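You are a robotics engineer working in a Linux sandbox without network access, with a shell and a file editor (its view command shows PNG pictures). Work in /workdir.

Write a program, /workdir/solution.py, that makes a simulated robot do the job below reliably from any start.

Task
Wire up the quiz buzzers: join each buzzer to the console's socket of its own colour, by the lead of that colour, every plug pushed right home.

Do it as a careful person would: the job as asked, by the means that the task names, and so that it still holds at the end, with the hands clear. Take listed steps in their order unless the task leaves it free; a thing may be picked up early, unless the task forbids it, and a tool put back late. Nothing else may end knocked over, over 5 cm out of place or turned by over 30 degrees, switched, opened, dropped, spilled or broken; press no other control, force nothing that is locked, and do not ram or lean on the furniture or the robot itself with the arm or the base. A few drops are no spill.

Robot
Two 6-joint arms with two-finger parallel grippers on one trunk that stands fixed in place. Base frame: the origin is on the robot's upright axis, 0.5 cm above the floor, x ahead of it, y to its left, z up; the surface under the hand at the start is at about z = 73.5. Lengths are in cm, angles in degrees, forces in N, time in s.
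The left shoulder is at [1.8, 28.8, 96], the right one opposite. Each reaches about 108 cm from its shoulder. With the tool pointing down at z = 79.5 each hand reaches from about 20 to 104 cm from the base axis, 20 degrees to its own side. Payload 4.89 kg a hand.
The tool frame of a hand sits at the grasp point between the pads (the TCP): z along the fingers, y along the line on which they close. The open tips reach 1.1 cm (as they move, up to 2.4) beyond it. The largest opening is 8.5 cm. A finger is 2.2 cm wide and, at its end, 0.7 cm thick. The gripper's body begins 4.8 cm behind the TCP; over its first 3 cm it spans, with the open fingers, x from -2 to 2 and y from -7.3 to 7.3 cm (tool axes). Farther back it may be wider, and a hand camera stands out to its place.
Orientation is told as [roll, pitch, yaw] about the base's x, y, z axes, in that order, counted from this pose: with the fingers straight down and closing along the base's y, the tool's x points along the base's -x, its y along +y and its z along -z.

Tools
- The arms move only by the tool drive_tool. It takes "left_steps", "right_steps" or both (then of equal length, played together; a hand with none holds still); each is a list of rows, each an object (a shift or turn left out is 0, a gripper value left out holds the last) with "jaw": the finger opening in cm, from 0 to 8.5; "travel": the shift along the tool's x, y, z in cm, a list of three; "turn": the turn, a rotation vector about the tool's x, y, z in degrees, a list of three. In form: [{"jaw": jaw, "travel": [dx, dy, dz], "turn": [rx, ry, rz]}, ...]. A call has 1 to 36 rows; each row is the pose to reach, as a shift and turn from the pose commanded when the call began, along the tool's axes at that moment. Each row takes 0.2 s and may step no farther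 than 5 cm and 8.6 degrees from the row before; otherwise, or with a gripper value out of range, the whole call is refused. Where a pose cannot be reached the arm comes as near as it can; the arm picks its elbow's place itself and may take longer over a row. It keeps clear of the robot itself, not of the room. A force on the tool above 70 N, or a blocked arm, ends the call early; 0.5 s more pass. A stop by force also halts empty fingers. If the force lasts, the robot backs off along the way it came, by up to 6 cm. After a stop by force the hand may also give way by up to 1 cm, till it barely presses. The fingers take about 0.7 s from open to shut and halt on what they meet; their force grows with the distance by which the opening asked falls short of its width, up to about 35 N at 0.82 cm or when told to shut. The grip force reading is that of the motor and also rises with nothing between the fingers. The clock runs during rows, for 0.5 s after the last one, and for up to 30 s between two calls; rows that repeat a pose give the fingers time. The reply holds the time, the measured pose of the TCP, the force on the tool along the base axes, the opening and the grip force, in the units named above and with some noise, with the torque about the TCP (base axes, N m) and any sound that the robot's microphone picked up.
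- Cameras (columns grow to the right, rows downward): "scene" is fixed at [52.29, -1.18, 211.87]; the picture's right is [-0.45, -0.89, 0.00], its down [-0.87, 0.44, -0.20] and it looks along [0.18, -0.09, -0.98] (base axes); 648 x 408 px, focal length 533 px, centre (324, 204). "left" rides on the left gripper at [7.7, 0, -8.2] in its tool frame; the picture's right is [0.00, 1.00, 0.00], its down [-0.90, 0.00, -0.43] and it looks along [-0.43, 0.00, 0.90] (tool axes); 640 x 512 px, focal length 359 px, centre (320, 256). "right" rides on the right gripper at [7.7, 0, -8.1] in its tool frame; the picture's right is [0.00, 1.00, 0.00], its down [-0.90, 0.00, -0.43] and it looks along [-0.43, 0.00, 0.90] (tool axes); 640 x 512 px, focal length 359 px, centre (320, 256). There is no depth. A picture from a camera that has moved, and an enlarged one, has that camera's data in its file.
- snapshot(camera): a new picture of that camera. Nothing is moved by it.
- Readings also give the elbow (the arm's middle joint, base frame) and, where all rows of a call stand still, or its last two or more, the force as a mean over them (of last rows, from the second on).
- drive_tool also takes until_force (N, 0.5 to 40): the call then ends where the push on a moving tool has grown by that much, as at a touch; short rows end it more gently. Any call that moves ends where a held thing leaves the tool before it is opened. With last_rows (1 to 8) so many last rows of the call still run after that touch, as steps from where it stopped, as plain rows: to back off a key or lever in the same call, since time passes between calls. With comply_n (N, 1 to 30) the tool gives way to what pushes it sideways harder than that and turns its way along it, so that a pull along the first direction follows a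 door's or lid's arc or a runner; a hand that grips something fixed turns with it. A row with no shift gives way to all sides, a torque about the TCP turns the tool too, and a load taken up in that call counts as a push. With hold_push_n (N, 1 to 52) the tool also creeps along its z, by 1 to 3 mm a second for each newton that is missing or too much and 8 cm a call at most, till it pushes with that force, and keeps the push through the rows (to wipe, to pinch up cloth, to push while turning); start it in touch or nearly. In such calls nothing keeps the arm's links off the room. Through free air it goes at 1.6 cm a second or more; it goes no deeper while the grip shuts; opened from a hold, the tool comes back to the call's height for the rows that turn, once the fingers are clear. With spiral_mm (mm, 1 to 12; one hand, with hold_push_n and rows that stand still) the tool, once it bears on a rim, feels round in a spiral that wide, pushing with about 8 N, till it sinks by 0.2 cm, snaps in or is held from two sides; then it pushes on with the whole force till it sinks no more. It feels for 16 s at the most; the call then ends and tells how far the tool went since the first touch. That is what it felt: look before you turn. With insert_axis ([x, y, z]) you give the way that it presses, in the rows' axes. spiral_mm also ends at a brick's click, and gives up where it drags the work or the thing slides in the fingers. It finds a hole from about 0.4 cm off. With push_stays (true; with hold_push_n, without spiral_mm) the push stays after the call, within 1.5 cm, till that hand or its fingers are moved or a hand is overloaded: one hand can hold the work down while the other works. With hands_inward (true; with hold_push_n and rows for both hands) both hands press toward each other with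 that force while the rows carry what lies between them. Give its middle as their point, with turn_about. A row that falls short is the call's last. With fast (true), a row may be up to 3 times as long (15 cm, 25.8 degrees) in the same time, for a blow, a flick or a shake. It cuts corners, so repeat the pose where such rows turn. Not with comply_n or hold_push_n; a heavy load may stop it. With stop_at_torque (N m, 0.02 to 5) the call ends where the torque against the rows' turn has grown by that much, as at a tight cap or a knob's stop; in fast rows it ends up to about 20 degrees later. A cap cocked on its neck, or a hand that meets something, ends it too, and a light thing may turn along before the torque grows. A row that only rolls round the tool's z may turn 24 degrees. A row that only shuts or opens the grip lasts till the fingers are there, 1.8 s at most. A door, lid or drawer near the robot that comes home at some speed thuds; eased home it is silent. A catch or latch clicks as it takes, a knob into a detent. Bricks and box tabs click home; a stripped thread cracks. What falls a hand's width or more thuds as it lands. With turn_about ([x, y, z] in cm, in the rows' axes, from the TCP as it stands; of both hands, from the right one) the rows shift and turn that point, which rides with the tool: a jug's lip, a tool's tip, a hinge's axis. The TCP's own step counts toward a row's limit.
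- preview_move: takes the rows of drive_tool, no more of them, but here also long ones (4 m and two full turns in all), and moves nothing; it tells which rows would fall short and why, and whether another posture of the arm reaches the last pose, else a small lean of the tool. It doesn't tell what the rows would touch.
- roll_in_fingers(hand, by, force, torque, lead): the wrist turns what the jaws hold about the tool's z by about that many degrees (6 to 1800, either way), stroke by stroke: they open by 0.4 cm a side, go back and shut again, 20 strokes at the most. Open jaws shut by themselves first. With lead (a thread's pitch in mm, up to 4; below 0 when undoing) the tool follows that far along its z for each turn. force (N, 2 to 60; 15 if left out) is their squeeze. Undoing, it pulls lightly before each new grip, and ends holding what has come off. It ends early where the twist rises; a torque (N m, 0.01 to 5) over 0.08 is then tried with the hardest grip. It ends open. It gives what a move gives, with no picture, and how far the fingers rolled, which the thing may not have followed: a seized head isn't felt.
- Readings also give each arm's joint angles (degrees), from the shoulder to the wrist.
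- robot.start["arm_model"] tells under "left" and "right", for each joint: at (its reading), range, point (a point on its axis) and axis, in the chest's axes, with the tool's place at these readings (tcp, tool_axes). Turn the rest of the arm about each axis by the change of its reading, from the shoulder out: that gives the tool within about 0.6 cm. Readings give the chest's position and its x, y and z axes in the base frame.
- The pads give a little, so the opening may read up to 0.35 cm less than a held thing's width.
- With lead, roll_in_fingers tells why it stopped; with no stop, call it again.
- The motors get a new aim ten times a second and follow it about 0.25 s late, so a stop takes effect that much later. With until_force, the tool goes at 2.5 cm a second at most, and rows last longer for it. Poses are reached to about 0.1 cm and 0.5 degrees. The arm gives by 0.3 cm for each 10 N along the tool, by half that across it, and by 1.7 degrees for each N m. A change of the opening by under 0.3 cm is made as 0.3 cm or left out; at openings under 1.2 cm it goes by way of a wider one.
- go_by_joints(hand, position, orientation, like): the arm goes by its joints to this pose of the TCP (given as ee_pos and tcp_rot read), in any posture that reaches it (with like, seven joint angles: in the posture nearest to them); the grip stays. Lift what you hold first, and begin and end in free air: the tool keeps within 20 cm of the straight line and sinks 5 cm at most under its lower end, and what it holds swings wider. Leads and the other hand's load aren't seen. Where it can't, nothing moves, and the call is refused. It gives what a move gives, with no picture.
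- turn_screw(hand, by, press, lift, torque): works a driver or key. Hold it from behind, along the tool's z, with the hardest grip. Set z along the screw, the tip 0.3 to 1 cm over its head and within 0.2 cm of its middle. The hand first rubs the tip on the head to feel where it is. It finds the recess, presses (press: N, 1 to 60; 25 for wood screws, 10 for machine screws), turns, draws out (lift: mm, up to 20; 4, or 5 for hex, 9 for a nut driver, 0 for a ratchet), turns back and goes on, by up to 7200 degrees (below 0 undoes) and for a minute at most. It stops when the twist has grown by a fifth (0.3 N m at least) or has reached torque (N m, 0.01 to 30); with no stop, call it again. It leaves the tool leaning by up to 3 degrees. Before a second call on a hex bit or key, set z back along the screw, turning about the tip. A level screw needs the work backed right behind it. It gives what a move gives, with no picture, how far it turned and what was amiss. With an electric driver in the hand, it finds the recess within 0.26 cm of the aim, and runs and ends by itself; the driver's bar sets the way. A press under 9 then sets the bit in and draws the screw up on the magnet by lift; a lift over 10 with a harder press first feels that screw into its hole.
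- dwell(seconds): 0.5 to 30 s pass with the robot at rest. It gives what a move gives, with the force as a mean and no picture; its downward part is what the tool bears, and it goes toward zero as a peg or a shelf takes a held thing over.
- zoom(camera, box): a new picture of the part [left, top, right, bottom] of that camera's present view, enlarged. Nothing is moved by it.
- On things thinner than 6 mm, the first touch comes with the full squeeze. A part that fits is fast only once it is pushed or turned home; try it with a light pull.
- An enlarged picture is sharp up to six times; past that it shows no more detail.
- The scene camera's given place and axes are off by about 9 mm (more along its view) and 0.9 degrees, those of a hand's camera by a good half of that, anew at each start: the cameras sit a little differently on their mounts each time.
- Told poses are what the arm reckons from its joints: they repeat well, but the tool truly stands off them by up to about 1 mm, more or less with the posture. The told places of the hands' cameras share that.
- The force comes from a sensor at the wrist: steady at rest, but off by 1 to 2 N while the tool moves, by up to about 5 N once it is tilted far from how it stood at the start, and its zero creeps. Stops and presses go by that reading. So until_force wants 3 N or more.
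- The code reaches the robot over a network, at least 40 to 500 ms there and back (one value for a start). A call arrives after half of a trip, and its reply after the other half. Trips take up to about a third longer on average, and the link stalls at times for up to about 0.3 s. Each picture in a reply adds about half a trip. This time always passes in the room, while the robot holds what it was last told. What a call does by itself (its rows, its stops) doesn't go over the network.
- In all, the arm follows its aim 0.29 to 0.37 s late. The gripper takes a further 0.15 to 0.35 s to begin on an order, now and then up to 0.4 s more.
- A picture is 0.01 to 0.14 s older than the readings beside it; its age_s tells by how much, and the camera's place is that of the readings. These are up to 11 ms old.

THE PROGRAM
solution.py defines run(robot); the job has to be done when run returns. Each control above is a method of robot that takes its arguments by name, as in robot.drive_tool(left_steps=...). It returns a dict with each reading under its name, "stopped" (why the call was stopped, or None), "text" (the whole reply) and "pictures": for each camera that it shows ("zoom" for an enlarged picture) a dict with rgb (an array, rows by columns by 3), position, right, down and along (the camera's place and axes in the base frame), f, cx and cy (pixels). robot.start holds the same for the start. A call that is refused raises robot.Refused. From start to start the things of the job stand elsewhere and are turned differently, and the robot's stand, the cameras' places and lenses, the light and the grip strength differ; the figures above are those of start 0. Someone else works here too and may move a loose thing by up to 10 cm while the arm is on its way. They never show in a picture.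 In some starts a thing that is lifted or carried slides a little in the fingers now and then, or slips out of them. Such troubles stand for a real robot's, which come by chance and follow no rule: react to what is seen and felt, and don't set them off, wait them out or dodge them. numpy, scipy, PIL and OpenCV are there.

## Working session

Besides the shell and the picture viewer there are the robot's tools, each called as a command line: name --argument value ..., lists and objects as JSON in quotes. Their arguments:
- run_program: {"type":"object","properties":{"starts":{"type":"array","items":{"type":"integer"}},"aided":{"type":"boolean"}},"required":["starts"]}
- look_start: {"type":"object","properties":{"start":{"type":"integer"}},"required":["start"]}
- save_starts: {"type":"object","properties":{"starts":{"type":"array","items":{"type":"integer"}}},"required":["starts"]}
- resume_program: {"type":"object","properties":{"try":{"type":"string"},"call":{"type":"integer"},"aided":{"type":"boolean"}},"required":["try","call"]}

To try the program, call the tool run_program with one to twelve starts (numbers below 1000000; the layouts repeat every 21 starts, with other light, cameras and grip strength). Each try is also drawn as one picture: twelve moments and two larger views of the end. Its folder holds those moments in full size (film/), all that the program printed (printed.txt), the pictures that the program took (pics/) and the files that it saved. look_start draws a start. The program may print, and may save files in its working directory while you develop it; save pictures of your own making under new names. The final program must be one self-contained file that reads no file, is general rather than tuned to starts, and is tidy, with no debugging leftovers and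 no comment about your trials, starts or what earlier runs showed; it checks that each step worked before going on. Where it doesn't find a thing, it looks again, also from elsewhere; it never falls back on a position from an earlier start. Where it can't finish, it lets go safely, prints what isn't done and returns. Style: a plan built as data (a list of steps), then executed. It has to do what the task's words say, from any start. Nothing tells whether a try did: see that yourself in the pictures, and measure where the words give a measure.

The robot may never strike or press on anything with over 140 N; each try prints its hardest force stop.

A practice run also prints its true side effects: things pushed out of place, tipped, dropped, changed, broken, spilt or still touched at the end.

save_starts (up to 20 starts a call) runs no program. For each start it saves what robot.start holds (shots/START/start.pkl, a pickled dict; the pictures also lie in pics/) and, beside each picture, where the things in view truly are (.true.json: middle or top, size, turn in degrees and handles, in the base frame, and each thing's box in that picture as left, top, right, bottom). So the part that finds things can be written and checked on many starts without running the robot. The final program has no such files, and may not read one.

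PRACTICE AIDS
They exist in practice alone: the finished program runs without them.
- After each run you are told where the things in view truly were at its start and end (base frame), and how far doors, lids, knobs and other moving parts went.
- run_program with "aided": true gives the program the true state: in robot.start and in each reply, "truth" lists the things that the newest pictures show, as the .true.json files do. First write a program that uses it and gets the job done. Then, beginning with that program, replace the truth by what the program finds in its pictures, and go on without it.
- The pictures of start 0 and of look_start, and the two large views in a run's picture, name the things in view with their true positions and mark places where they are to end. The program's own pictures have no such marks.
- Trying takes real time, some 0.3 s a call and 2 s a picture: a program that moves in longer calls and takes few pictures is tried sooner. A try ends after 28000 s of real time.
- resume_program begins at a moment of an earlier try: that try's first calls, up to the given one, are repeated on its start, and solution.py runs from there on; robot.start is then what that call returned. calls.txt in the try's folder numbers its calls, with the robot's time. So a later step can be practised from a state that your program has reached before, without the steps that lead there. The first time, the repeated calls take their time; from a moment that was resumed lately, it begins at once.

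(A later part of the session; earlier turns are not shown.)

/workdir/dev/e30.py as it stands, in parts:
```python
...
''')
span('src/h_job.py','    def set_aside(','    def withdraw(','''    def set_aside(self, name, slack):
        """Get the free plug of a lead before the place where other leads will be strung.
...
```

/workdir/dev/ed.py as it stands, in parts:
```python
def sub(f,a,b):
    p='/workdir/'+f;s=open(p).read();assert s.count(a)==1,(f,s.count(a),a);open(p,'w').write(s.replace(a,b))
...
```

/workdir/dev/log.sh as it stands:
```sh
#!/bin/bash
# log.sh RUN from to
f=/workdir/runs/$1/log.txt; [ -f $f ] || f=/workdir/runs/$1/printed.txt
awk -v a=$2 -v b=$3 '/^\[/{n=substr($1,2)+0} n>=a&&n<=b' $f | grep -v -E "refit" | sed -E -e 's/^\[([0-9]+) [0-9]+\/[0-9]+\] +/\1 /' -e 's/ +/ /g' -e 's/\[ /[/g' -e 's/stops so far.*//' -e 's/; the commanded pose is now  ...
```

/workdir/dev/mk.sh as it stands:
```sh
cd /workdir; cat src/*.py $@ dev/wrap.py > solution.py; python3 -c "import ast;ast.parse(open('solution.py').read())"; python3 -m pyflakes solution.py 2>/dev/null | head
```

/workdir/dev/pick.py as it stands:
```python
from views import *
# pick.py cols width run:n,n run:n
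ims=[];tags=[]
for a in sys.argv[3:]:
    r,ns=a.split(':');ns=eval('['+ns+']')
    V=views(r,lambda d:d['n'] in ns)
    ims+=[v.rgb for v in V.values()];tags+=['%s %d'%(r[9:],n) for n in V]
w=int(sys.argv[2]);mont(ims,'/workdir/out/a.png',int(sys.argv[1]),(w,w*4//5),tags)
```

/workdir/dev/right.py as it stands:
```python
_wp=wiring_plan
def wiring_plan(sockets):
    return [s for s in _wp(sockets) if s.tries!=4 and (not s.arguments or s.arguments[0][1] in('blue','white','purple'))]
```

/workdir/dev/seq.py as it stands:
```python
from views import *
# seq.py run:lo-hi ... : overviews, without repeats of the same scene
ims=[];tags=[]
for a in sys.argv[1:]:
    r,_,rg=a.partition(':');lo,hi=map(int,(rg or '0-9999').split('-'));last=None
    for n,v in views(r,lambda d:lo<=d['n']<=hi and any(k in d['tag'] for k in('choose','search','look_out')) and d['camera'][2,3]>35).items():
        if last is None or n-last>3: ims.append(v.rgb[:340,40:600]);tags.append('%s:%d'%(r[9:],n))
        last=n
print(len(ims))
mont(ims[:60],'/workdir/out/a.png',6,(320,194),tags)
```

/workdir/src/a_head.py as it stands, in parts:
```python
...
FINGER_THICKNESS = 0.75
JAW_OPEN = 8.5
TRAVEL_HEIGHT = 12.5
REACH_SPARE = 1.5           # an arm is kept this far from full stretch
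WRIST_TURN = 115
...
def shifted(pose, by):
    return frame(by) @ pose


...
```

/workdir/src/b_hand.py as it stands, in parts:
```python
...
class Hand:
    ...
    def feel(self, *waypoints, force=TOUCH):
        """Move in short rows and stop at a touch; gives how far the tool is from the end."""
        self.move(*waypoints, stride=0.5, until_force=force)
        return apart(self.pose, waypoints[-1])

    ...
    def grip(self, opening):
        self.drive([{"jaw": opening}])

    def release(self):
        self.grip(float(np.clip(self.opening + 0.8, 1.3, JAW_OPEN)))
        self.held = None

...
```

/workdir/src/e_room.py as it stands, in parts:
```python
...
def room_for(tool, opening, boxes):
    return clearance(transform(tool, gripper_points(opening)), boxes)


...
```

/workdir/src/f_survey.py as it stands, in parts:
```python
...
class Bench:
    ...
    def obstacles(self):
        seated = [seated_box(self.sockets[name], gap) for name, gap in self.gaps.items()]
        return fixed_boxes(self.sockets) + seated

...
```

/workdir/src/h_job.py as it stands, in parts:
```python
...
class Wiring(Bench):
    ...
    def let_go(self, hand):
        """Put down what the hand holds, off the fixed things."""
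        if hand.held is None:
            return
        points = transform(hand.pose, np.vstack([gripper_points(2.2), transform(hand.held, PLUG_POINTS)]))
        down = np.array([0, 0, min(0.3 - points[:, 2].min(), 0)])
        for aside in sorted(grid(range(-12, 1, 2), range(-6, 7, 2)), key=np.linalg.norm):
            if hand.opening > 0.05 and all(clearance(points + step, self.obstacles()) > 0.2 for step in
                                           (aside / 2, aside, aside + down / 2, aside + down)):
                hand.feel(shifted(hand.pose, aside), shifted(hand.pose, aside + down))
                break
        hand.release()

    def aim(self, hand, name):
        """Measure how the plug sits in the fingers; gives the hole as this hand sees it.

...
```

run_program --starts '[1049,1070,1091,1112,131]' --aided true

```text
start 1049: the program ran to its end; ended at 503 s after 192 calls; force stops 0; side effects: none; picture: runs/023_start1049/film.png
truly, at the start (base frame, cm): red lead middle [67.5, 9.7, 73.6]; red jack plug middle [79.8, 10.6, 74.0], turned -94.0 degrees; red jack plug middle [79.6, 7.0, 74.0], turned -94.0 degrees; yellow lead middle [65.7, 1.4, 73.6]; yellow jack plug middle [78.0, 2.9, 74.0], turned -92.0 degrees; yellow jack plug middle [77.9, -0.7, 74.0], turned -92.0 degrees; green lead middle [67.2, 15.5, 73.6]; green jack plug middle [79.4, 17.8, 74.0], turned -87.0 degrees; green jack plug middle [79.6, 14.3, 74.0], turned -87.0 degrees; blue lead middle [69.0, -20.6, 73.6]; blue jack plug middle [81.1, -18.2, 74.0], turned -87.0 degrees; blue jack plug middle [81.3, -21.8, 74.0], turned -87.0 degrees; white lead middle [68.7, -5.5, 73.6]; white jack plug middle [81.0, -3.7, 74.0], turned -90.0 degrees; white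 jack plug middle [81.0, -7.3, 74.0], turned -90.0 degrees; purple lead middle [82.8, -21.2, 74.1]
truly, at the end (base frame, cm): red lead middle [67.5, 9.7, 73.6]; red jack plug middle [79.8, 10.6, 74.0], turned -94.0 degrees; red jack plug middle [79.6, 7.0, 74.0], turned -94.0 degrees; yellow lead middle [65.7, 1.4, 73.6]; yellow jack plug middle [78.0, 2.9, 74.0], turned -92.0 degrees; yellow jack plug middle [77.9, -0.7, 74.0], turned -92.0 degrees; green lead middle [67.2, 15.5, 73.6]; green jack plug middle [79.4, 17.8, 74.0], turned -87.0 degrees; green jack plug middle [79.6, 14.3, 74.0], turned -87.0 degrees; blue lead middle [73.3, -14.3, 74.9]; blue jack plug middle [88.0, -4.4, 76.5], turned -90.0 degrees; blue jack plug middle [77.8, -27.5, 76.5], turned -91.0 degrees; white lead middle [73.7, -20.2, 75.6]; white jack plug middle [87.9, -9.2, 76.5], turned -90.0 degrees; white jack plug middle [77.8, -34.3, 76.5], turned -91.0 degrees; purple lead middle [74.6, -25.8, 76.0]
192 Not home: red buzzer plug, red console plug, yellow buzzer plug, yellow console plug, green buzzer plug, green console plug

start 1070: the program ran to its end; ended at 552 s after 186 calls; force stops 0; side effects: none; picture: runs/023_start1070/film.png
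truly, at the start (base frame, cm): red lead middle [67.5, 9.7, 73.4]; red jack plug middle [79.8, 10.6, 73.8], turned -94.0 degrees; red jack plug middle [79.6, 7.0, 73.8], turned -94.0 degrees; yellow lead middle [65.7, 1.4, 73.4]; yellow jack plug middle [78.0, 2.9, 73.8], turned -92.0 degrees; yellow jack plug middle [77.9, -0.7, 73.8], turned -92.0 degrees; green lead middle [67.2, 15.5, 73.4]; green jack plug middle [79.4, 17.8, 73.8], turned -87.0 degrees; green jack plug middle [79.6, 14.3, 73.8], turned -87.0 degrees; blue lead middle [69.0, -20.6, 73.4]; blue jack plug middle [81.1, -18.2, 73.8], turned -87.0 degrees; blue jack plug middle [81.3, -21.8, 73.8], turned -87.0 degrees; white lead middle [68.7, -5.5, 73.4]; white jack plug middle [81.0, -3.7, 73.8], turned -90.0 degrees; white jack plug middle [81.0, -7.3, 73.8], turned -90.0 degrees; purple lead middle [82.8, -21.2, 73.9]
truly, at the end (base frame, cm): red lead middle [67.5, 9.7, 73.4]; red jack plug middle [79.8, 10.6, 73.8], turned -94.0 degrees; red jack plug middle [79.6, 7.0, 73.8], turned -94.0 degrees; yellow lead middle [65.7, 1.4, 73.4]; yellow jack plug middle [78.0, 2.9, 73.8], turned -92.0 degrees; yellow jack plug middle [77.9, -0.7, 73.8], turned -92.0 degrees; green lead middle [67.2, 15.5, 73.4]; green jack plug middle [79.4, 17.8, 73.8], turned -87.0 degrees; green jack plug middle [79.6, 14.3, 73.8], turned -87.0 degrees; blue lead middle [73.3, -14.3, 74.7]; blue jack plug middle [88.0, -4.4, 76.3], turned -90.0 degrees; blue jack plug middle [77.8, -27.5, 76.3], turned -91.0 degrees; white lead middle [73.7, -20.2, 75.4]; white jack plug middle [87.9, -9.2, 76.3], turned -90.0 degrees; white jack plug middle [77.8, -34.3, 76.3], turned -91.0 degrees; purple lead middle [74.7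, -25.8, 75.8]
186 Not home: red buzzer plug, red console plug, yellow buzzer plug, yellow console plug, green buzzer plug, green console plug

start 1091: the program ran to its end; ended at 586 s after 186 calls; force stops 0; side effects: none; picture: runs/023_start1091/film.png
truly, at the start (base frame, cm): red lead middle [67.5, 9.7, 74.0]; red jack plug middle [79.8, 10.6, 74.4], turned -94.0 degrees; red jack plug middle [79.6, 7.0, 74.4], turned -94.0 degrees; yellow lead middle [65.7, 1.4, 74.0]; yellow jack plug middle [78.0, 2.9, 74.4], turned -92.0 degrees; yellow jack plug middle [77.9, -0.7, 74.4], turned -92.0 degrees; green lead middle [67.2, 15.5, 74.0]; green jack plug middle [79.4, 17.8, 74.4], turned -87.0 degrees; green jack plug middle [79.6, 14.3, 74.4], turned -87.0 degrees; blue lead middle [69.0, -20.6, 74.0]; blue jack plug middle [81.1, -18.2, 74.4], turned -87.0 degrees; blue jack plug middle [81.3, -21.8, 74.4], turned -87.0 degrees; white lead middle [68.7, -5.5, 74.0]; white jack plug middle [81.0, -3.7, 74.4], turned -90.0 degrees; white jack plug middle [81.0, -7.3, 74.4], turned -90.0 degrees; purple lead middle [82.8, -21.2, 74.5]
truly, at the end (base frame, cm): red lead middle [67.5, 9.7, 74.0]; red jack plug middle [79.8, 10.6, 74.4], turned -94.0 degrees; red jack plug middle [79.6, 7.0, 74.4], turned -94.0 degrees; yellow lead middle [65.7, 1.4, 74.0]; yellow jack plug middle [78.0, 2.9, 74.4], turned -92.0 degrees; yellow jack plug middle [77.9, -0.7, 74.4], turned -92.0 degrees; green lead middle [67.2, 15.5, 74.0]; green jack plug middle [79.4, 17.8, 74.4], turned -87.0 degrees; green jack plug middle [79.6, 14.3, 74.4], turned -87.0 degrees; blue lead middle [73.3, -14.3, 75.3]; blue jack plug middle [88.0, -4.4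, 76.9], turned -91.0 degrees; blue jack plug middle [77.8, -27.5, 76.9], turned -91.0 degrees; white lead middle [73.7, -20.2, 76.0]; white jack plug middle [87.9, -9.2, 76.9], turned -90.0 degrees; white jack plug middle [77.8, -34.3, 76.9], turned -91.0 degrees; purple lead middle [74.6, -25.8, 76.4]
186 Not home: red buzzer plug, red console plug, yellow buzzer plug, yellow console plug, green buzzer plug, green console plug

start 1112: the program ran to its end; ended at 522 s after 191 calls; force stops 0; side effects: none; picture: runs/023_start1112/film.png
truly, at the start (base frame, cm): red lead middle [67.5, 9.6, 74.8]; red jack plug middle [79.8, 10.6, 75.2], turned -94.0 degrees; red jack plug middle [79.6, 7.0, 75.2], turned -94.0 degrees; yellow lead middle [65.7, 1.4, 74.8]; yellow jack plug middle [78.0, 2.9, 75.2], turned -92.0 degrees; yellow jack plug middle [77.9, -0.7, 75.2], turned -92.0 degrees; green lead middle [67.2, 15.4, 74.8]; green jack plug middle [79.4, 17.8, 75.2], turned -87.0 degrees; green jack plug middle [79.6, 14.2, 75.2], turned -87.0 degrees; blue lead middle [69.0, -20.7, 74.8]; blue jack plug middle [81.1, -18.2, 75.2], turned -87.0 degrees; blue jack plug middle [81.3, -21.8, 75.2], turned -87.0 degrees; white lead middle [68.7, -5.5, 74.8]; white jack plug middle [81.0, -3.8, 75.2], turned -90.0 degrees; white jack plug middle [81.0, -7.3, 75.2], turned -90.0 degrees; purple lead middle [82.8, -21.3, 75.3]
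truly, at the end (base frame, cm): red lead middle [67.5, 9.6, 74.8]; red jack plug middle [79.8, 10.6, 75.2], turned -94.0 degrees; red jack plug middle [79.6, 7.0, 75.2], turned -94.0 degrees; yellow lead middle [65.7, 1.4, 74.8]; yellow jack plug middle [78.0, 2.9, 75.2], turned -92.0 degrees; yellow jack plug middle [77.9, -0.7, 75.2], turned -92.0 degrees; green lead middle [67.2, 15.4, 74.8]; green jack plug middle [79.4, 17.8, 75.2], turned -87.0 degrees; green jack plug middle [79.6, 14.2, 75.2], turned -87.0 degrees; blue lead middle [73.3, -14.4, 76.1]; blue jack plug middle [88.0, -4.4, 77.7], turned -90.0 degrees; blue jack plug middle [77.8, -27.5, 77.7], turned -91.0 degrees; white lead middle [73.7, -20.2, 76.8]; white jack plug middle [87.9, -9.2, 77.7], turned -90.0 degrees; white jack plug middle [77.8, -34.3, 77.7], turned -91.0 degrees; purple lead middle [74.6, -25.8, 77.1]
191 Not home: red buzzer plug, red console plug, yellow buzzer plug, yellow console plug, green buzzer plug, green console plug

start 131: the program ran to its end; ended at 551 s after 185 calls; force stops 0; side effects: none; picture: runs/023_start131/film.png
truly, at the start (base frame, cm): red lead middle [65.7, 6.6, 74.4]; red jack plug middle [77.6, 9.6, 74.8], turned -84.0 degrees; red jack plug middle [78.0, 6.0, 74.8], turned -84.0 degrees; yellow lead middle [68.1, 1.1, 74.5]; yellow jack plug middle [81.0, 2.1, 74.8], turned -92.0 degrees; yellow jack plug middle [79.5, -1.6, 74.8], turned -89.0 degrees; green lead middle [82.4, 16.7, 74.4]; green jack plug middle [93.3, 23.0, 74.8], turned -78.0 degrees; green jack plug middle [94.0, 19.5, 74.8], turned -78.0 degrees; blue lead middle [76.0, -19.0, 74.5]; blue jack plug middle [88.3, -20.7, 74.8], turned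 -104.0 degrees; blue jack plug middle [87.3, -23.9, 74.8], turned -108.0 degrees; white lead middle [65.9, -5.4, 74.4]; white jack plug middle [77.9, -4.7, 74.8], turned -96.0 degrees; white jack plug middle [78.2, -8.6, 74.8], turned -99.0 degrees; purple lead middle [71.3, -15.0, 74.5]
truly, at the end (base frame, cm): red lead middle [65.7, 6.6, 74.4]; red jack plug middle [77.6, 9.6, 74.8], turned -84.0 degrees; red jack plug middle [78.0, 6.0, 74.8], turned -84.0 degrees; yellow lead middle [68.1, 1.1, 74.5]; yellow jack plug middle [81.0, 2.1, 74.8], turned -92.0 degrees; yellow jack plug middle [79.5, -1.6, 74.8], turned -89.0 degrees; green lead middle [82.4, 16.7, 74.4]; green jack plug middle [93.3, 23.0, 74.8], turned -78.0 degrees; green jack plug middle [94.0, 19.5, 74.8], turned -78.0 degrees; blue lead middle [74.5, -15.9, 75.5]; blue jack plug middle [88.9, -5.4, 77.2], turned -89.0 degrees; blue jack plug middle [79.3, -28.8, 77.2], turned -89.0 degrees; white lead middle [75.0, -21.6, 76.3]; white jack plug middle [89.0, -10.2, 77.3], turned -89.0 degrees; white jack plug middle [79.4, -35.6, 77.3], turned -90.0 degrees; purple lead middle [75.8, -27.6, 76.6]
34 connect buzzer blue - the fingers did not close on the lead
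185 Not home: red buzzer plug, red console plug, yellow buzzer plug, yellow console plug, green buzzer plug, green console plug
```

```bash
cd /workdir/dev; for s in 1049 1070 1091 1112; do bash log.sh 023_start$s 0 999 130 | grep "best_grasp (console, purple)" | head -1; done; bash log.sh 023_start131 26 48 170; grep -c thud ../runs/02[0-3]*/log.txt | grep -v ":0"; python3 seq.py 023_start1049:50-135 023_start1070:50-130 023_start1091:50-130 023_start1112:50-135  023_start131
```

```text
105 best_grasp (console, purple) right [-27.16 -18.12 0.7 -0. 124. ] behind 0.0 tc 0.0 (False, 0.5, 0.7, 0, 1.9, 10, 0, 180) cost 
99 best_grasp (console, purple) right [-27.33 -18.86 0.7 -0. 125.5 ] behind 0.0 tc 0.0 (False, 0.5, 0.7, 0, 1.9, 10, 0, 180) cost 
99 best_grasp (console, purple) right [-26.98 -19.31 0.7 -0. 123.63] behind 0.0 tc 0.0 (False, 0.5, 0.7, 0, 1.9, 10, 0, 180) cost 
104 best_grasp (console, purple) right [-27.43 -20.87 0.7 -0. 123.4 ] behind 0.0 tc 0.0 (False, 0.5, 0.7, 0, 1.9, 10, 0, 180) cost
26 r 8 [-17.07 -16.47 27.84] [-0.4 0.2 0. ] F [-0.5 0.5 0.2] w 8.53 
27 look look_out
27 best_grasp (buzzer, blue) right [-3.21 -20.5 0.7 0. -18.67] behind 0.0 tc 0.4 (False, 3.0, 0.31, 0.25, 1.4, 0, 0, 0) cost 5.8
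28 r 7 [2.82 -20.25 13.89] [0.2 0. 0. ] F [-0.1 0.5 0.1] w 8.53 
29 look choose_grasp
29 best_grasp (buzzer, blue) right [-3.09 -20.54 0.7 0. -18.28] behind 0.0 tc 0.0 (False, -0.3, 0.7, 0, 1.9, 20, -14, 0) cost 5.7
30 r 7 [-5.41 -17.88 8.09] [-14.9 -19.1 -13.2] F [-0.1 1. -0.7] w 1.92 
31 look take
31 best_fit [0.03 -0.02 -0.19 -0.23 -0.68] 0.66
32 r 12 {until: 4} [-4.07 -19.53 3.09] [-14.9 -19.7 -14.2] F [-0.4 1.4 -0.6] w 1.92 
33 r 1 [-4.03 -19.47 3.53] [-14.9 -19.9 -14.2] F [-1.3 2. 5.6] w 0.0 
34 r 1 [-4.04 -19.46 3.41] [-14.9 -19.8 -14.2] F [0.1 1.3 -0.5] w 1.27 
34 !!! connect buzzer blue - the fingers did not close on the lead
34 === connect (buzzer, blue)
35 r 3 {until: 7} [-6.61 -16.27 12.17] [-14.9 -19.8 -14.2] F [-0.2 1.1 -1.1] w 1.27 
36 r 5 {until: 7} [-17.1 -16.64 27.99] [0. -0.4 0.2] F [0.2 -0. -0.2] w 8.53 
37 look look_out
37 best_grasp (buzzer, blue) right [-11.16 -18.24 0.21 0. -9.09] behind 8.6 tc 1.7 (False, 0, 0.21, 0, 1.7, 0, 0, 0) cost 6.1
38 r 5 [-5.2 -18.03 13.81] [0.1 0.3 -0.2] F [-0.4 0.3 -0.3] w 8.53 
39 look choose_grasp
39 best_grasp (buzzer, blue) right [-11.16 -18.23 0.21 0. -9.54] behind 8.6 tc 1.7 (False, 0, 0.21, 0, 1.7, 0, 0, 0) cost 6.1
40 r 4 [-11.18 -18.26 7.83] [-0.2 -0.2 -9.4] F [-0.1 0.5 0.2] w 1.72 
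41 r 12 {until: 4} [-11.07 -18.18 2.39] [0.2 0.2 -9.9] F [0.1 -0.1 0. ] w 1.72 
42 r 1 [-11.07 -18.18 2.38] [0.2 0.2 -9.9] F [0.1 0.1 0.3] w 0.23 
43 r 17 {until: 7} [-24.94 -22.08 3.43] [-0.2 0.1 -0.1] F [0.1 -0. -0.2] w 0.23 
44 r 2 {until: 4} [-24.96 -22.1 3.14] [-0.2 0.1 -0.1] F [0.1 -0. -0.2] w 0.23 
45 r 1 [-24.97 -22.11 3.03] [-0.2 0.1 -0.1] F [-0.1 0.1 -0.2] w 1.35 
46 r 3 {until: 7} [-24.98 -22.04 12.58] [-0.2 0.1 -0.1] F [-0.3 0.3 -0.2] w 1.35 
47 r 5 {until: 7} [-17.04 -16.6 27.92] [-0.2 0.1 0. ] F [-0.4 0. -0.6] w 8.53 
48 look look_out
48 best_grasp (buzzer, blue) right [-14.03 -24.56 0.7 0. -20.54] behind 0.0 tc 0.0 (True, -0.3, 0.7, 0, 2.2, 18, 0, 0) cost -0.1
../runs/021_start1028/log.txt:1
../runs/021_start167/log.txt:1
../runs/022_start149/log.txt:1
../runs/023_start1049/log.txt:1
../runs/023_start1070/log.txt:1
../runs/023_start1091/log.txt:1
../runs/023_start1112/log.txt:1
29
```

View /workdir/out/a.png

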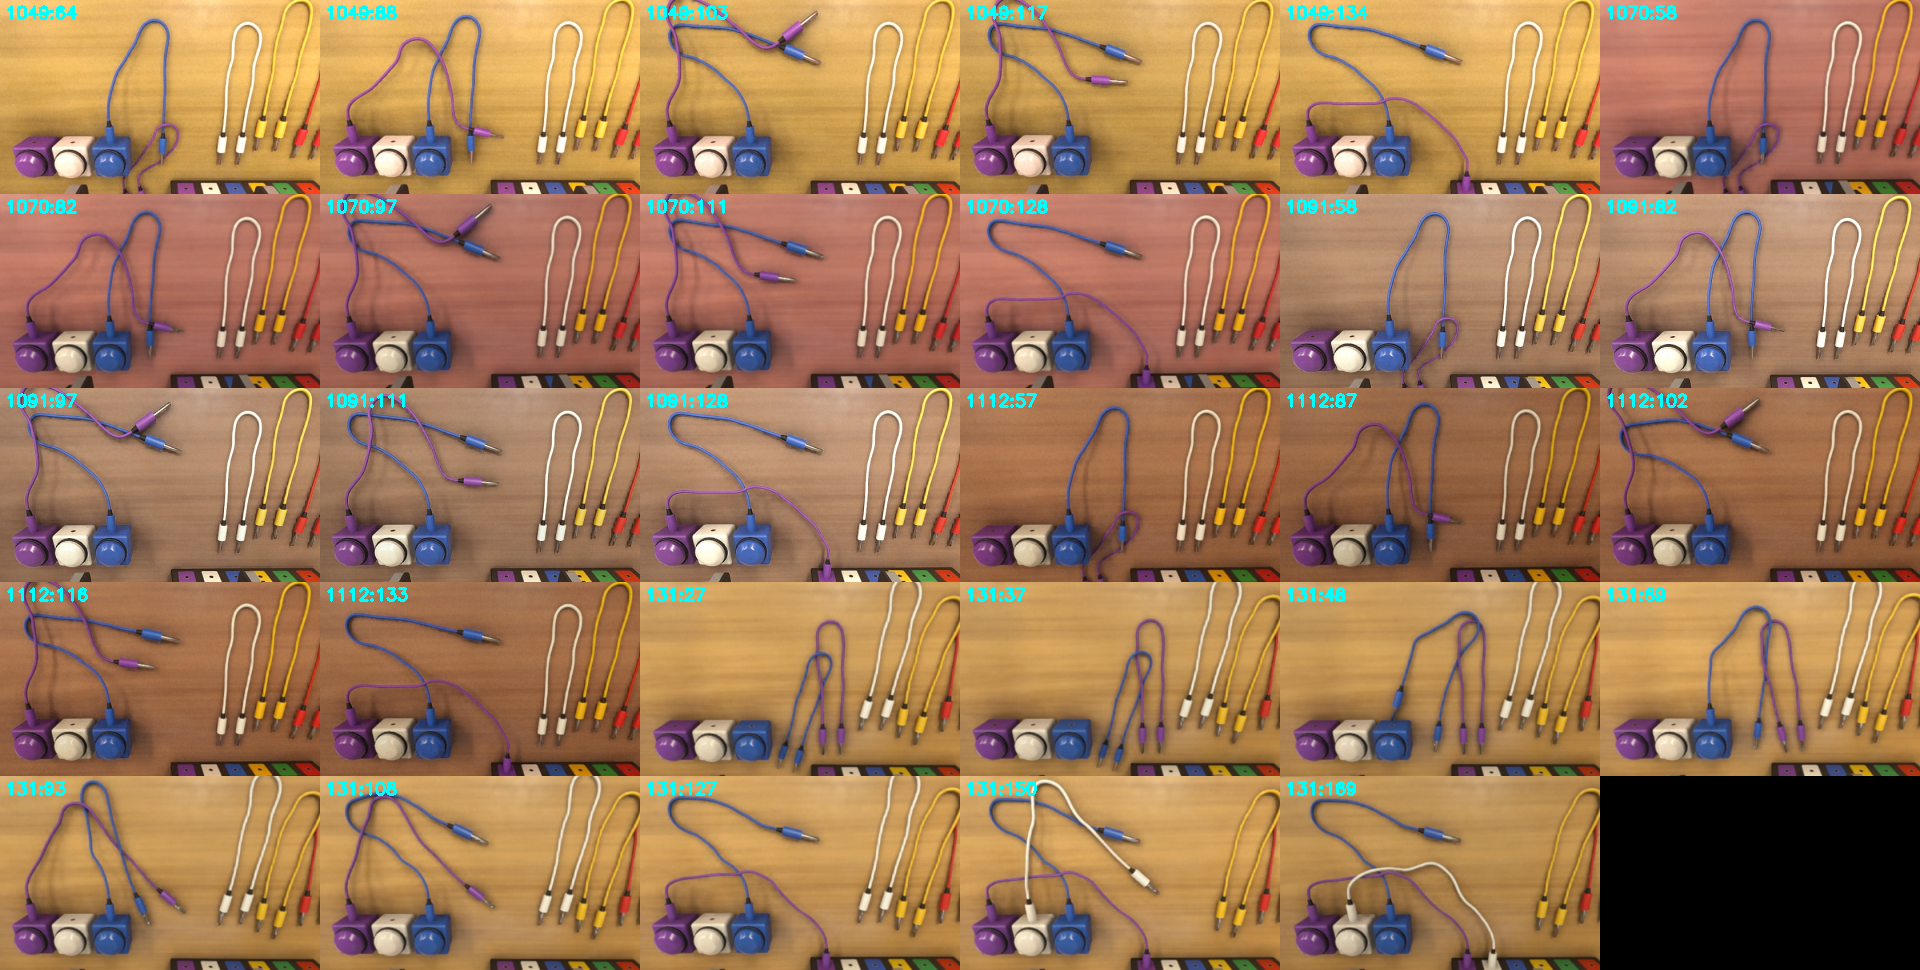

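```bash
cd /workdir/dev; grep thud ../runs/02[0-3]*/log.txt | cut -c9-230; bash log.sh 023_start1070 58 82 170; bash log.sh 022_start149 56 76 170 | grep -B8 -A2 thud; grep -c thud ../runs/01[2-9]*/log.txt | grep -v ":0"
```

```text
021_start1028/log.txt:[37 79/78]     r 5 {'until': 7} [-16.46 -16.81  27.56] [0.4 0.1 0.2] F [-0.5  0.6 -0.1] w 8.52  heard: thud
021_start167/log.txt:[37 84/84]     r 5 {'until': 7} [-17.14 -17.39  28.41] [ 0.1  0.3 -0.4] F [-0.7  0.8 -0.9] w 8.52  heard: thud
022_start149/log.txt:[105 260/336]     l 5 {'until': 7} [-17.07  17.14  27.26] [ 0.  -0.2 -0.1] F [-1.2  0.3 -0.3] w 8.48  heard: thud
023_start1049/log.txt:[43 73/81]     r 5 {'until': 7} [-17.7  -16.03  28.46] [-0.2 -0.3  0.3] F [-0.2  0.1  0.6] w 8.48  heard: thud
023_start1070/log.txt:[37 77/81]     r 5 {'until': 7} [-16.8  -16.86  26.88] [0.3 0.2 0.2] F [ 0.  -0.4 -0.8] w 8.51  heard: thud
023_start1091/log.txt:[37 83/86]     r 5 {'until': 7} [-16.94 -16.98  27.62] [-0.1  0.   0.2] F [-0.4 -1.3  0.7] w 8.52  heard: thud
023_start1112/log.txt:[36 65/73]     r 5 {'until': 7} [-16.58 -16.84  28.26] [0.3 0.2 0.1] F [ 0.1 -0.5 -0.4] w 8.51  heard: thud
58 look look_out
59 look covered<<genexpr>
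59 pinned_down blue [-8.26 -16.55 0.7 0. -2.73] True
59 === connect (buzzer, purple)
60 r 1 [-16.88 -16.79 26.91] [0.2 0.2 -0.4] F [-0.2 -0. -0.5] w 8.51 
61 look look_out
61 best_grasp (buzzer, purple) right [4.46 -24.29 0.7 -0. 10.32] behind 0.0 tc 0.0 (True, -0.3, 0.7, 0, 2.2, 12, 7, 0) cost 0.8
62 r 7 [3.28 -24.02 12.83] [0.2 0.1 0.2] F [-0.2 -0. -0.4] w 8.51 
63 look choose_grasp
63 best_grasp (buzzer, purple) right [4.46 -24.27 0.7 -0. 10.49] behind 0.0 tc 0.0 (True, -0.3, 0.7, 0, 2.2, 12, 7, 0) cost 0.8
64 r 5 [2.8 -25.53 8.25] [6.8 -12. 9.2] F [-0.1 -0.3 0.2] w 2.21 
65 look take
65 best_fit [-0.01 0. 0.04 0.4 0. ] 0.65
66 r 12 {until: 4} [3.77 -24.7 2.95] [7.2 -11.7 9.1] F [0.2 -0.1 0.2] w 2.21 
67 r 1 [3.76 -24.71 2.94] [7.2 -11.8 9.1] F [0. -0.4 0.2] w 1.45 
68 r 36 {until: 7} [-16.43 -28.96 18.46] [2. -11.8 2.1] F [-0.1 0.9 -0.9] w 1.45 
69 r 18 {until: 7} [-16.97 -39.12 5.53] [0.4 -12.1 0. ] F [-0.1 0.2 0.1] w 1.45 
70 look look_at_plug<aim
70 best_fit [0.25 -0.05 -0.17 -1.47 0.2 ] 0.64
71 r 3 {until: 7} [-17.01 -39.05 15.55] [0. -11.8 0. ] F [-0. 0.5 -1. ] w 1.45 
72 look look_at_plug<aim
73 r 3 {until: 7} [-16.93 -39.11 5.49] [0.4 -12.1 0. ] F [-0.4 0.5 0.3] w 1.45 
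73 best_fit [0.18 -0.06 -0.12 -1.23 0.27] 0.67
73 aim (buzzer, purple) [0. -0. -0.05] [-15.98 -39.15 3.15 -1.06 0.35] bite 0.85
74 r 16 {until: 7} [-13.84 -39.12 5.52] [0.2 -10.8 -0.4] F [-4.9 -0.1 -0.9] w 1.45 
75 r 22 {until: 40} [-11.79 -39.14 5.33] [0. -9.5 -0.3] F [-28.7 -1. 0.1] w 1.45 heard: snap
76 r 2 [-11.8 -39.13 5.32] [0. -10.1 -0.3] F [-15. -2.5 -1.8] w 1.45 
77 r 1 [-11.8 -39.13 5.32] [-0.1 -10.1 -0.3] F [-0.4 0.2 0. ] w 2.28 
78 r 2 {until: 7} [-12.75 -39.11 12.65] [-0.1 -11.2 -0.3] F [0.1 0.3 -0.8] w 2.28 
79 r 1 {until: 7} [-11.79 -39.03 14.44] [0.1 -15.1 -0.4] F [-0. 0.1 -0.8] w 8.51 
80 look inspect
80 plug_gap purple [-10.02 -39.19 3.2 ] -0.0060446276213941275
80 === aside (console, blue) 9
81 r 7 {until: 7} [-17.02 -16.8 26.97] [0. 0. 0.1] F [0. -0.4 -0.4] w 8.51 
82 look look_out
../runs/012_start117/log.txt:1
../runs/014_start125/log.txt:4
../runs/014_start128/log.txt:1
../runs/014_start129/log.txt:1
../runs/014_start130/log.txt:1
../runs/014_start133/log.txt:1
../runs/015_start167/log.txt:1
../runs/018_start167/log.txt:1
```

```bash
cd /workdir/dev; bash log.sh 023_start1070 26 42 170; bash log.sh 022_start149 94 106 170;  python3 pick.py 3 640 023_start1070:27,29,31,38,40 022_start149:96,98,106
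```

```text
26 r 8 [-16.94 -16.81 26.67] [-0.4 0.4 0.3] F [-0.3 0.3 -0.3] w 8.51 
27 look look_out
27 best_grasp (buzzer, blue) right [-12.23 -20.27 0.21 -0. 3.4 ] behind 4.6 tc 0.9 (False, 0, 0.21, 0, 1.7, 0, 0, 0) cost 5.4
28 r 5 [-5.81 -20.11 12.92] [0. 0.1 -0.1] F [-0.3 -0.1 -0.1] w 8.51 
29 look choose_grasp
29 best_grasp (buzzer, blue) right [-12.48 -20.24 0.21 -0. 3.38] behind 4.6 tc 0.9 (False, 0, 0.21, 0, 1.7, 0, 0, 0) cost 5.3
30 r 4 [-12.48 -20.16 7.81] [0.1 -0.3 3.2] F [-0.4 -0.2 0.1] w 1.68 
31 r 12 {until: 4} [-12.47 -20.28 2.5 ] [0.1 -0.3 3.2] F [0.1 -0.2 0.7] w 1.68 stopped in row 12 : FORCE
32 r 1 [-12.47 -20.28 2.5 ] [0.1 -0.3 3.2] F [-0.2 -0. 0.3] w 0.32 
33 r 13 {until: 7} [-22.59 -25.98 3.68] [-0.1 -0.2 0.2] F [0.1 -0.5 -0.3] w 0.32 
34 r 2 {until: 4} [-22.6 -25.98 3.16] [-0.1 -0.2 0.2] F [0.3 -0.2 -0.1] w 0.32 
35 r 1 [-22.6 -25.98 3.16] [-0.1 -0.2 0.2] F [0.3 -0.2 0.1] w 1.31 
36 r 3 {until: 7} [-22.64 -25.96 12.47] [-0.1 -0.2 0.2] F [0. -0.3 -1.4] w 1.31 
37 r 5 {until: 7} [-16.8 -16.86 26.88] [0.3 0.2 0.2] F [0. -0.4 -0.8] w 8.51 heard: thud
38 look look_out
38 best_grasp (buzzer, blue) right [-15.61 -29.63 0.7 0. -46.02] behind 0.0 tc 0.0 (True, -0.3, 0.7, 0, 2.2, 18, 0, 0) cost -0.1
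39 r 6 [-9.38 -29.56 12.92] [0. 0.1 -0.1] F [0.5 0. -0.1] w 8.51 
40 look choose_grasp
40 best_grasp (buzzer, blue) right [-15.62 -29.66 0.7 0. -46.07] behind 0.0 tc 0.0 (True, -0.3, 0.7, 0, 2.2, 18, 0, 0) cost -0.1
41 r 10 [-17.46 -27.72 8.03] [-0.2 -18.1 -46.2] F [0.6 0.4 0.4] w 2.23 
42 look take
42 best_fit [0. 0. -0. 0.01 0.01] 0.69
94 look look_out
94 best_grasp (console, red) left [-24.21 21.07 0.7 0. -72.45] behind 0.0 tc 0.0 (False, -3.0, 0.37, 0.25, 1.4, 0, 0, 0) cost 6.9
95 l 4 [-18.09 21.13 13.35] [-0.1 -0.3 0.2] F [-0.4 0.1 0.7] w 8.48 
96 look choose_grasp
96 best_grasp (console, red) left [-24.14 21.06 0.7 0. -72.04] behind 0.0 tc 0.0 (False, -3.0, 0.37, 0.25, 1.4, 0, 0, 0) cost 6.9
97 l 13 [-24.84 24. 8.01] [-0.2 0. -72. ] F [-0.6 -0. 0.5] w 1.35 
98 look take
98 best_fit [0. 0.04 -0.04 0.17 -0.39] 0.63
99 l 11 {until: 4} [-24.78 24.02 2.61] [0.2 0.3 -72.5] F [-1.1 -0.3 1. ] w 1.35 stopped in row 11 : FORCE
100 l 1 [-24.78 24.02 2.61] [0.2 0.3 -72.5] F [-0.8 -0.4 0.9] w 0.75 
101 l 17 {until: 7} [-21.02 21.95 3.21] [0. -0.2 -0.1] F [-1.5 -0.4 0.3] w 0.75 
102 l 2 {until: 4} [-21.01 21.93 2.83] [-0.1 -0.2 -0.1] F [-0.9 -0.6 0.1] w 0.75 
103 l 1 [-21.01 21.93 2.83] [0.2 0.2 -0.1] F [-0.8 -0. 0.2] w 1.61 
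104 l 3 {until: 7} [-21.02 21.97 12.59] [0.2 0.2 -0.1] F [-0.7 0.7 0.2] w 1.61 
105 l 5 {until: 7} [-17.07 17.14 27.26] [0. -0.2 -0.1] F [-1.2 0.3 -0.3] w 8.48 heard: thud
106 look look_out
106 best_grasp (console, red) left [-16. 18.78 0.7 0. -53.5 ] behind 0.0 tc 0.0 (True, -0.3, 0.7, 0, 2.2, 18, 0, 0) cost -0.0
```

View /workdir/out/a.png

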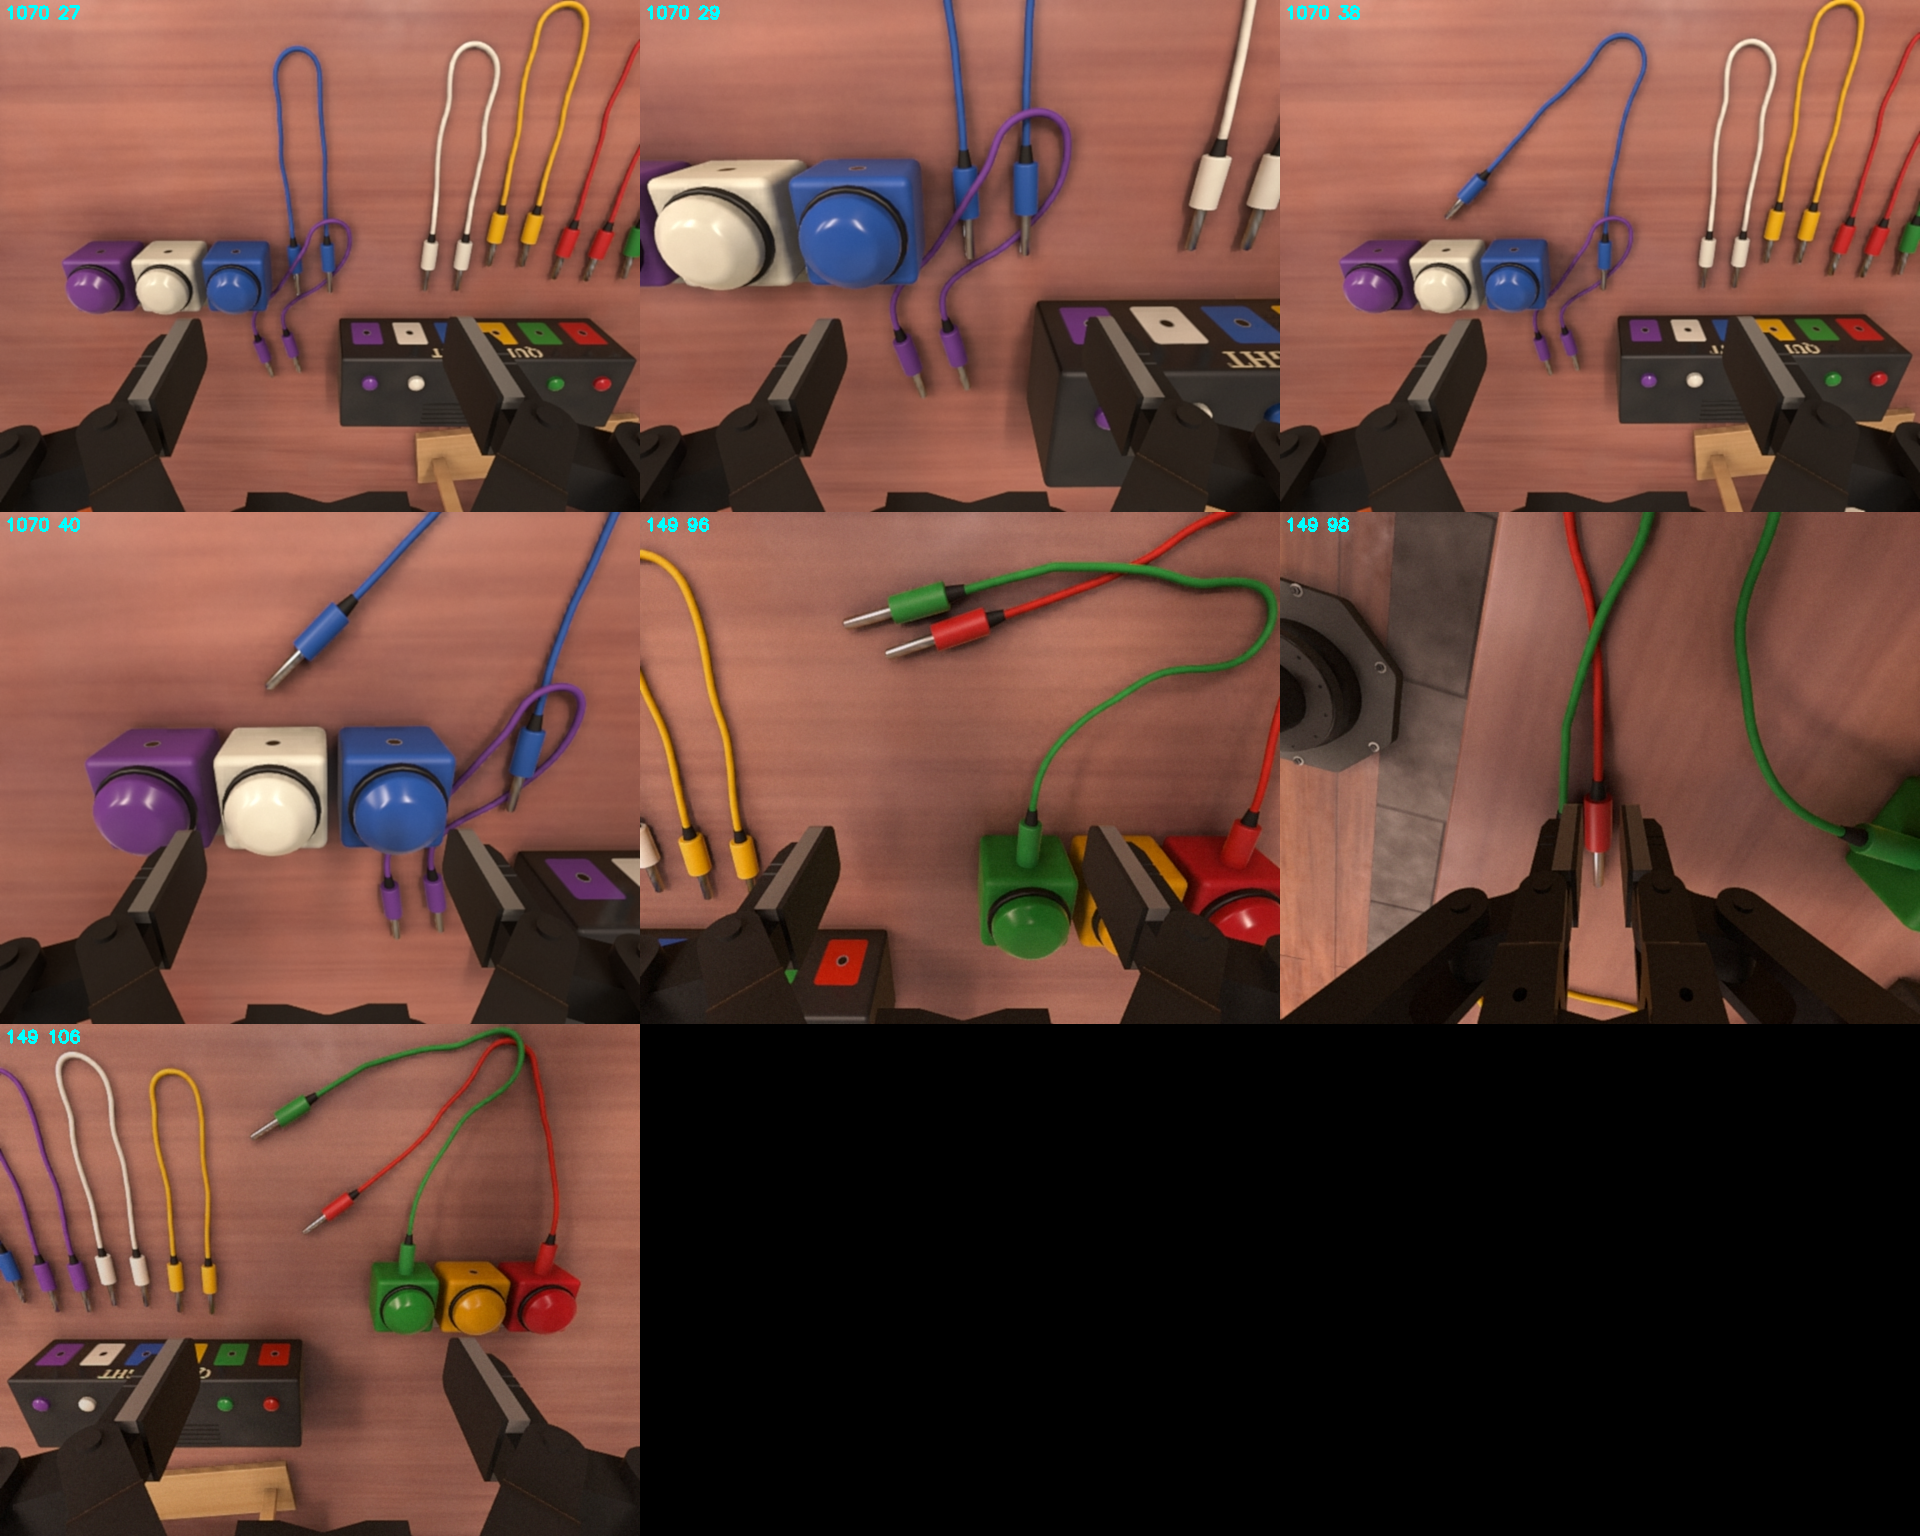

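```bash
cd /workdir/dev; for r in 012_start117 014_start125 014_start128 014_start129 014_start130 014_start133; do echo $r; bash log.sh $r 0 999 110 | grep -B3 thud; done
```

```text
012_start117
109 l 2 {until: 4} [-24.95 24.04 3.06] [-0.1 0. -0.3] F [0.4 -0.1 0.3] w 0.4 
110 l 1 [-24.95 24.04 3.05] [-0.1 0. -0.3] F [0.2 -0.3 0.5] w 1.29 
111 l 3 {until: 7} [-24.97 24.03 12.49] [-0.1 0. -0.3] F [0.1 -0.3 -0.4] w 1.29 
112 l 5 {until: 7} [-17.26 17.41 27.31] [0. 0.1 0.2] F [-0.3 -0.8 0.2] w 8.51 heard: thud
014_start125
63 l 13 {until: 4} [-10.74 12.72 2.88] [0.1 -17.3 -3.6] F [0. -0.1 1.6] w 2.24 stopped in row 13 : FORCE
64 l 1 [-10.76 12.7 2.9 ] [0. -17.3 -3.6] F [-0.5 -0.8 1.3] w 1.44 
65 l 27 {until: 7} [-15.35 32.01 18.31] [0. -17.5 -1.1] F [-0.5 -1.1 0. ] w 1.44 
66 l 1 [-15.35 32.01 18.32] [0. -17.5 -1.1] F [-0.5 -0.8 0.4] w 2.16 heard: thud
--
142 l 12 {until: 4} [-12.51 4.85 2.88] [-0.2 -17.6 -1. ] F [-0.8 -0.5 1.3] w 2.24 stopped in row 12 : FORCE
143 l 1 [-12.51 4.86 2.91] [-0.1 -17.6 -1. ] F [-0.2 0.4 1.2] w 1.44 
144 l 22 {until: 7} [-14.78 18.64 18.4 ] [0.1 -17.3 -0.6] F [-0.4 -0.7 0.3] w 1.44 
145 l 1 [-14.8 18.65 18.4 ] [-0.2 -17.7 -0.5] F [-0.5 -0.5 0.2] w 2.2 heard: thud
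--
155 l 13 {until: 4} [-8.04 18.8 3.04] [6.8 0.7 4.8] F [-0.7 -0.3 0.8] w 2.16 
156 l 1 [-8.04 18.8 3.04] [6.8 0.7 4.8] F [-0.7 -0.4 1. ] w 1.4 
157 l 15 {until: 7} [-13.05 18.85 18.4 ] [5.1 -2. 3.9] F [-0.2 -0.3 0.1] w 1.4 
158 l 1 [-13.05 18.84 18.41] [5.1 -2. 3.9] F [-0.1 -0.3 0.5] w 2.24 heard: thud
--
168 l 13 {until: 4} [-10.27 19.22 2.91] [0. -24.1 9. ] F [-0.1 -0.3 1.1] w 2.2 stopped in row 13 : FORCE
169 l 1 [-10.27 19.21 2.93] [0. -24.1 9. ] F [-0.5 -0.7 1. ] w 1.44 
170 l 22 {until: 7} [-17.25 26.31 17.87] [-0.2 -24.1 2.9] F [0.3 -0.6 0.1] w 1.44 
171 l 1 [-17.25 26.31 17.88] [-0.2 -24.1 2.9] F [0. -0.6 0.3] w 2.28 heard: thud
014_start128
52 l 13 {until: 4} [-15.98 25.91 2.75] [-0.4 -18. 53.5] F [0.1 -0.9 0.6] w 2.16 
53 l 1 [-15.99 25.92 2.77] [-0.3 -17.9 53.5] F [-0.6 -0.1 0.6] w 1.44 
54 l 5 {until: 7} [-16.02 25.86 8.73] [-0.3 -17.9 53.5] F [-0.4 -0.4 -0.5] w 1.44 
55 l 1 [-16.01 25.86 8.74] [-0.3 -17.9 53.5] F [-0.2 -0.3 -0.4] w 2.2 heard: thud
014_start129
336 r 13 {until: 4} [-24.31 -19.05 2.71] [-0.4 -17.8 75.9] F [-1. -1. -0.7] w 2.16 
337 r 1 [-24.32 -19.05 2.73] [-0.4 -17.8 75.9] F [-0.9 -0.8 -0.8] w 1.43 
338 r 12 {until: 7} [-18.11 -13.03 8.81] [0.1 -17.6 47.8] F [-0.6 -0.4 -0.5] w 1.43 
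339 r 1 [-18.11 -13.03 8.83] [0.1 -17.7 47.8] F [-0.6 -0.7 -0.5] w 2.21 heard: thud
014_start130
137 l 12 {until: 4} [-9.69 5.36 2.81] [-0.1 -17.8 0.1] F [0.7 1. 1.7] w 1.92 
138 l 1 [-9.69 5.36 2.77] [-0.1 -17.8 0.1] F [0.1 1.6 1.7] w 1.45 
139 l 21 {until: 7} [-13.22 17.55 18.44] [-0.1 -17.8 0.1] F [-0.2 1.2 0.5] w 1.45 
140 l 1 [-13.23 17.54 18.42] [-0.1 -17.8 0.1] F [0.1 1.1 0.7] w 2.19 heard: thud
014_start133
143 r 13 {until: 4} [-24.42 19.96 2.76] [-0.1 -17.6 -76.1] F [-1.3 0.4 0.1] w 2.24 
144 r 1 [-24.42 19.97 2.77] [-0.1 -17.6 -76.1] F [-1.1 0.3 0.7] w 1.44 
145 r 6 {until: 7} [-23.4 19.29 8.84] [-0.1 -17.6 -71.4] F [-1.3 0.3 -0.6] w 1.44 
146 r 1 [-23.41 19.3 8.84] [-0.1 -17.6 -71.4] F [-1.2 0.4 -0.1] w 2.2 heard: thud
```

```bash
cd /workdir/dev; cat > e32.py <<'E'
from ed import *
sub('src/h_job.py','''                hand.feel(shifted(hand.pose, aside), shifted(hand.pose, aside + down))
                break
        hand.release()
''','''                hand.feel(shifted(hand.pose, aside), shifted(hand.pose, aside + down))
                break
        hand.release()
        if hand.opening < 2 and room_for(hand.pose, JAW_SLACK, self.obstacles()) > 0.3:
            hand.grip(JAW_SLACK)
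''')
sub('src/a_head.py','JAW_OPEN = 8.5\n','JAW_OPEN = 8.5\nJAW_SLACK = 4               # so wide that a cord which springs round does not wedge in the jaws\n')
E
python3 e32.py; cd ..; sh dev/mk.sh dev/right.py
```

```text
(no output)
```

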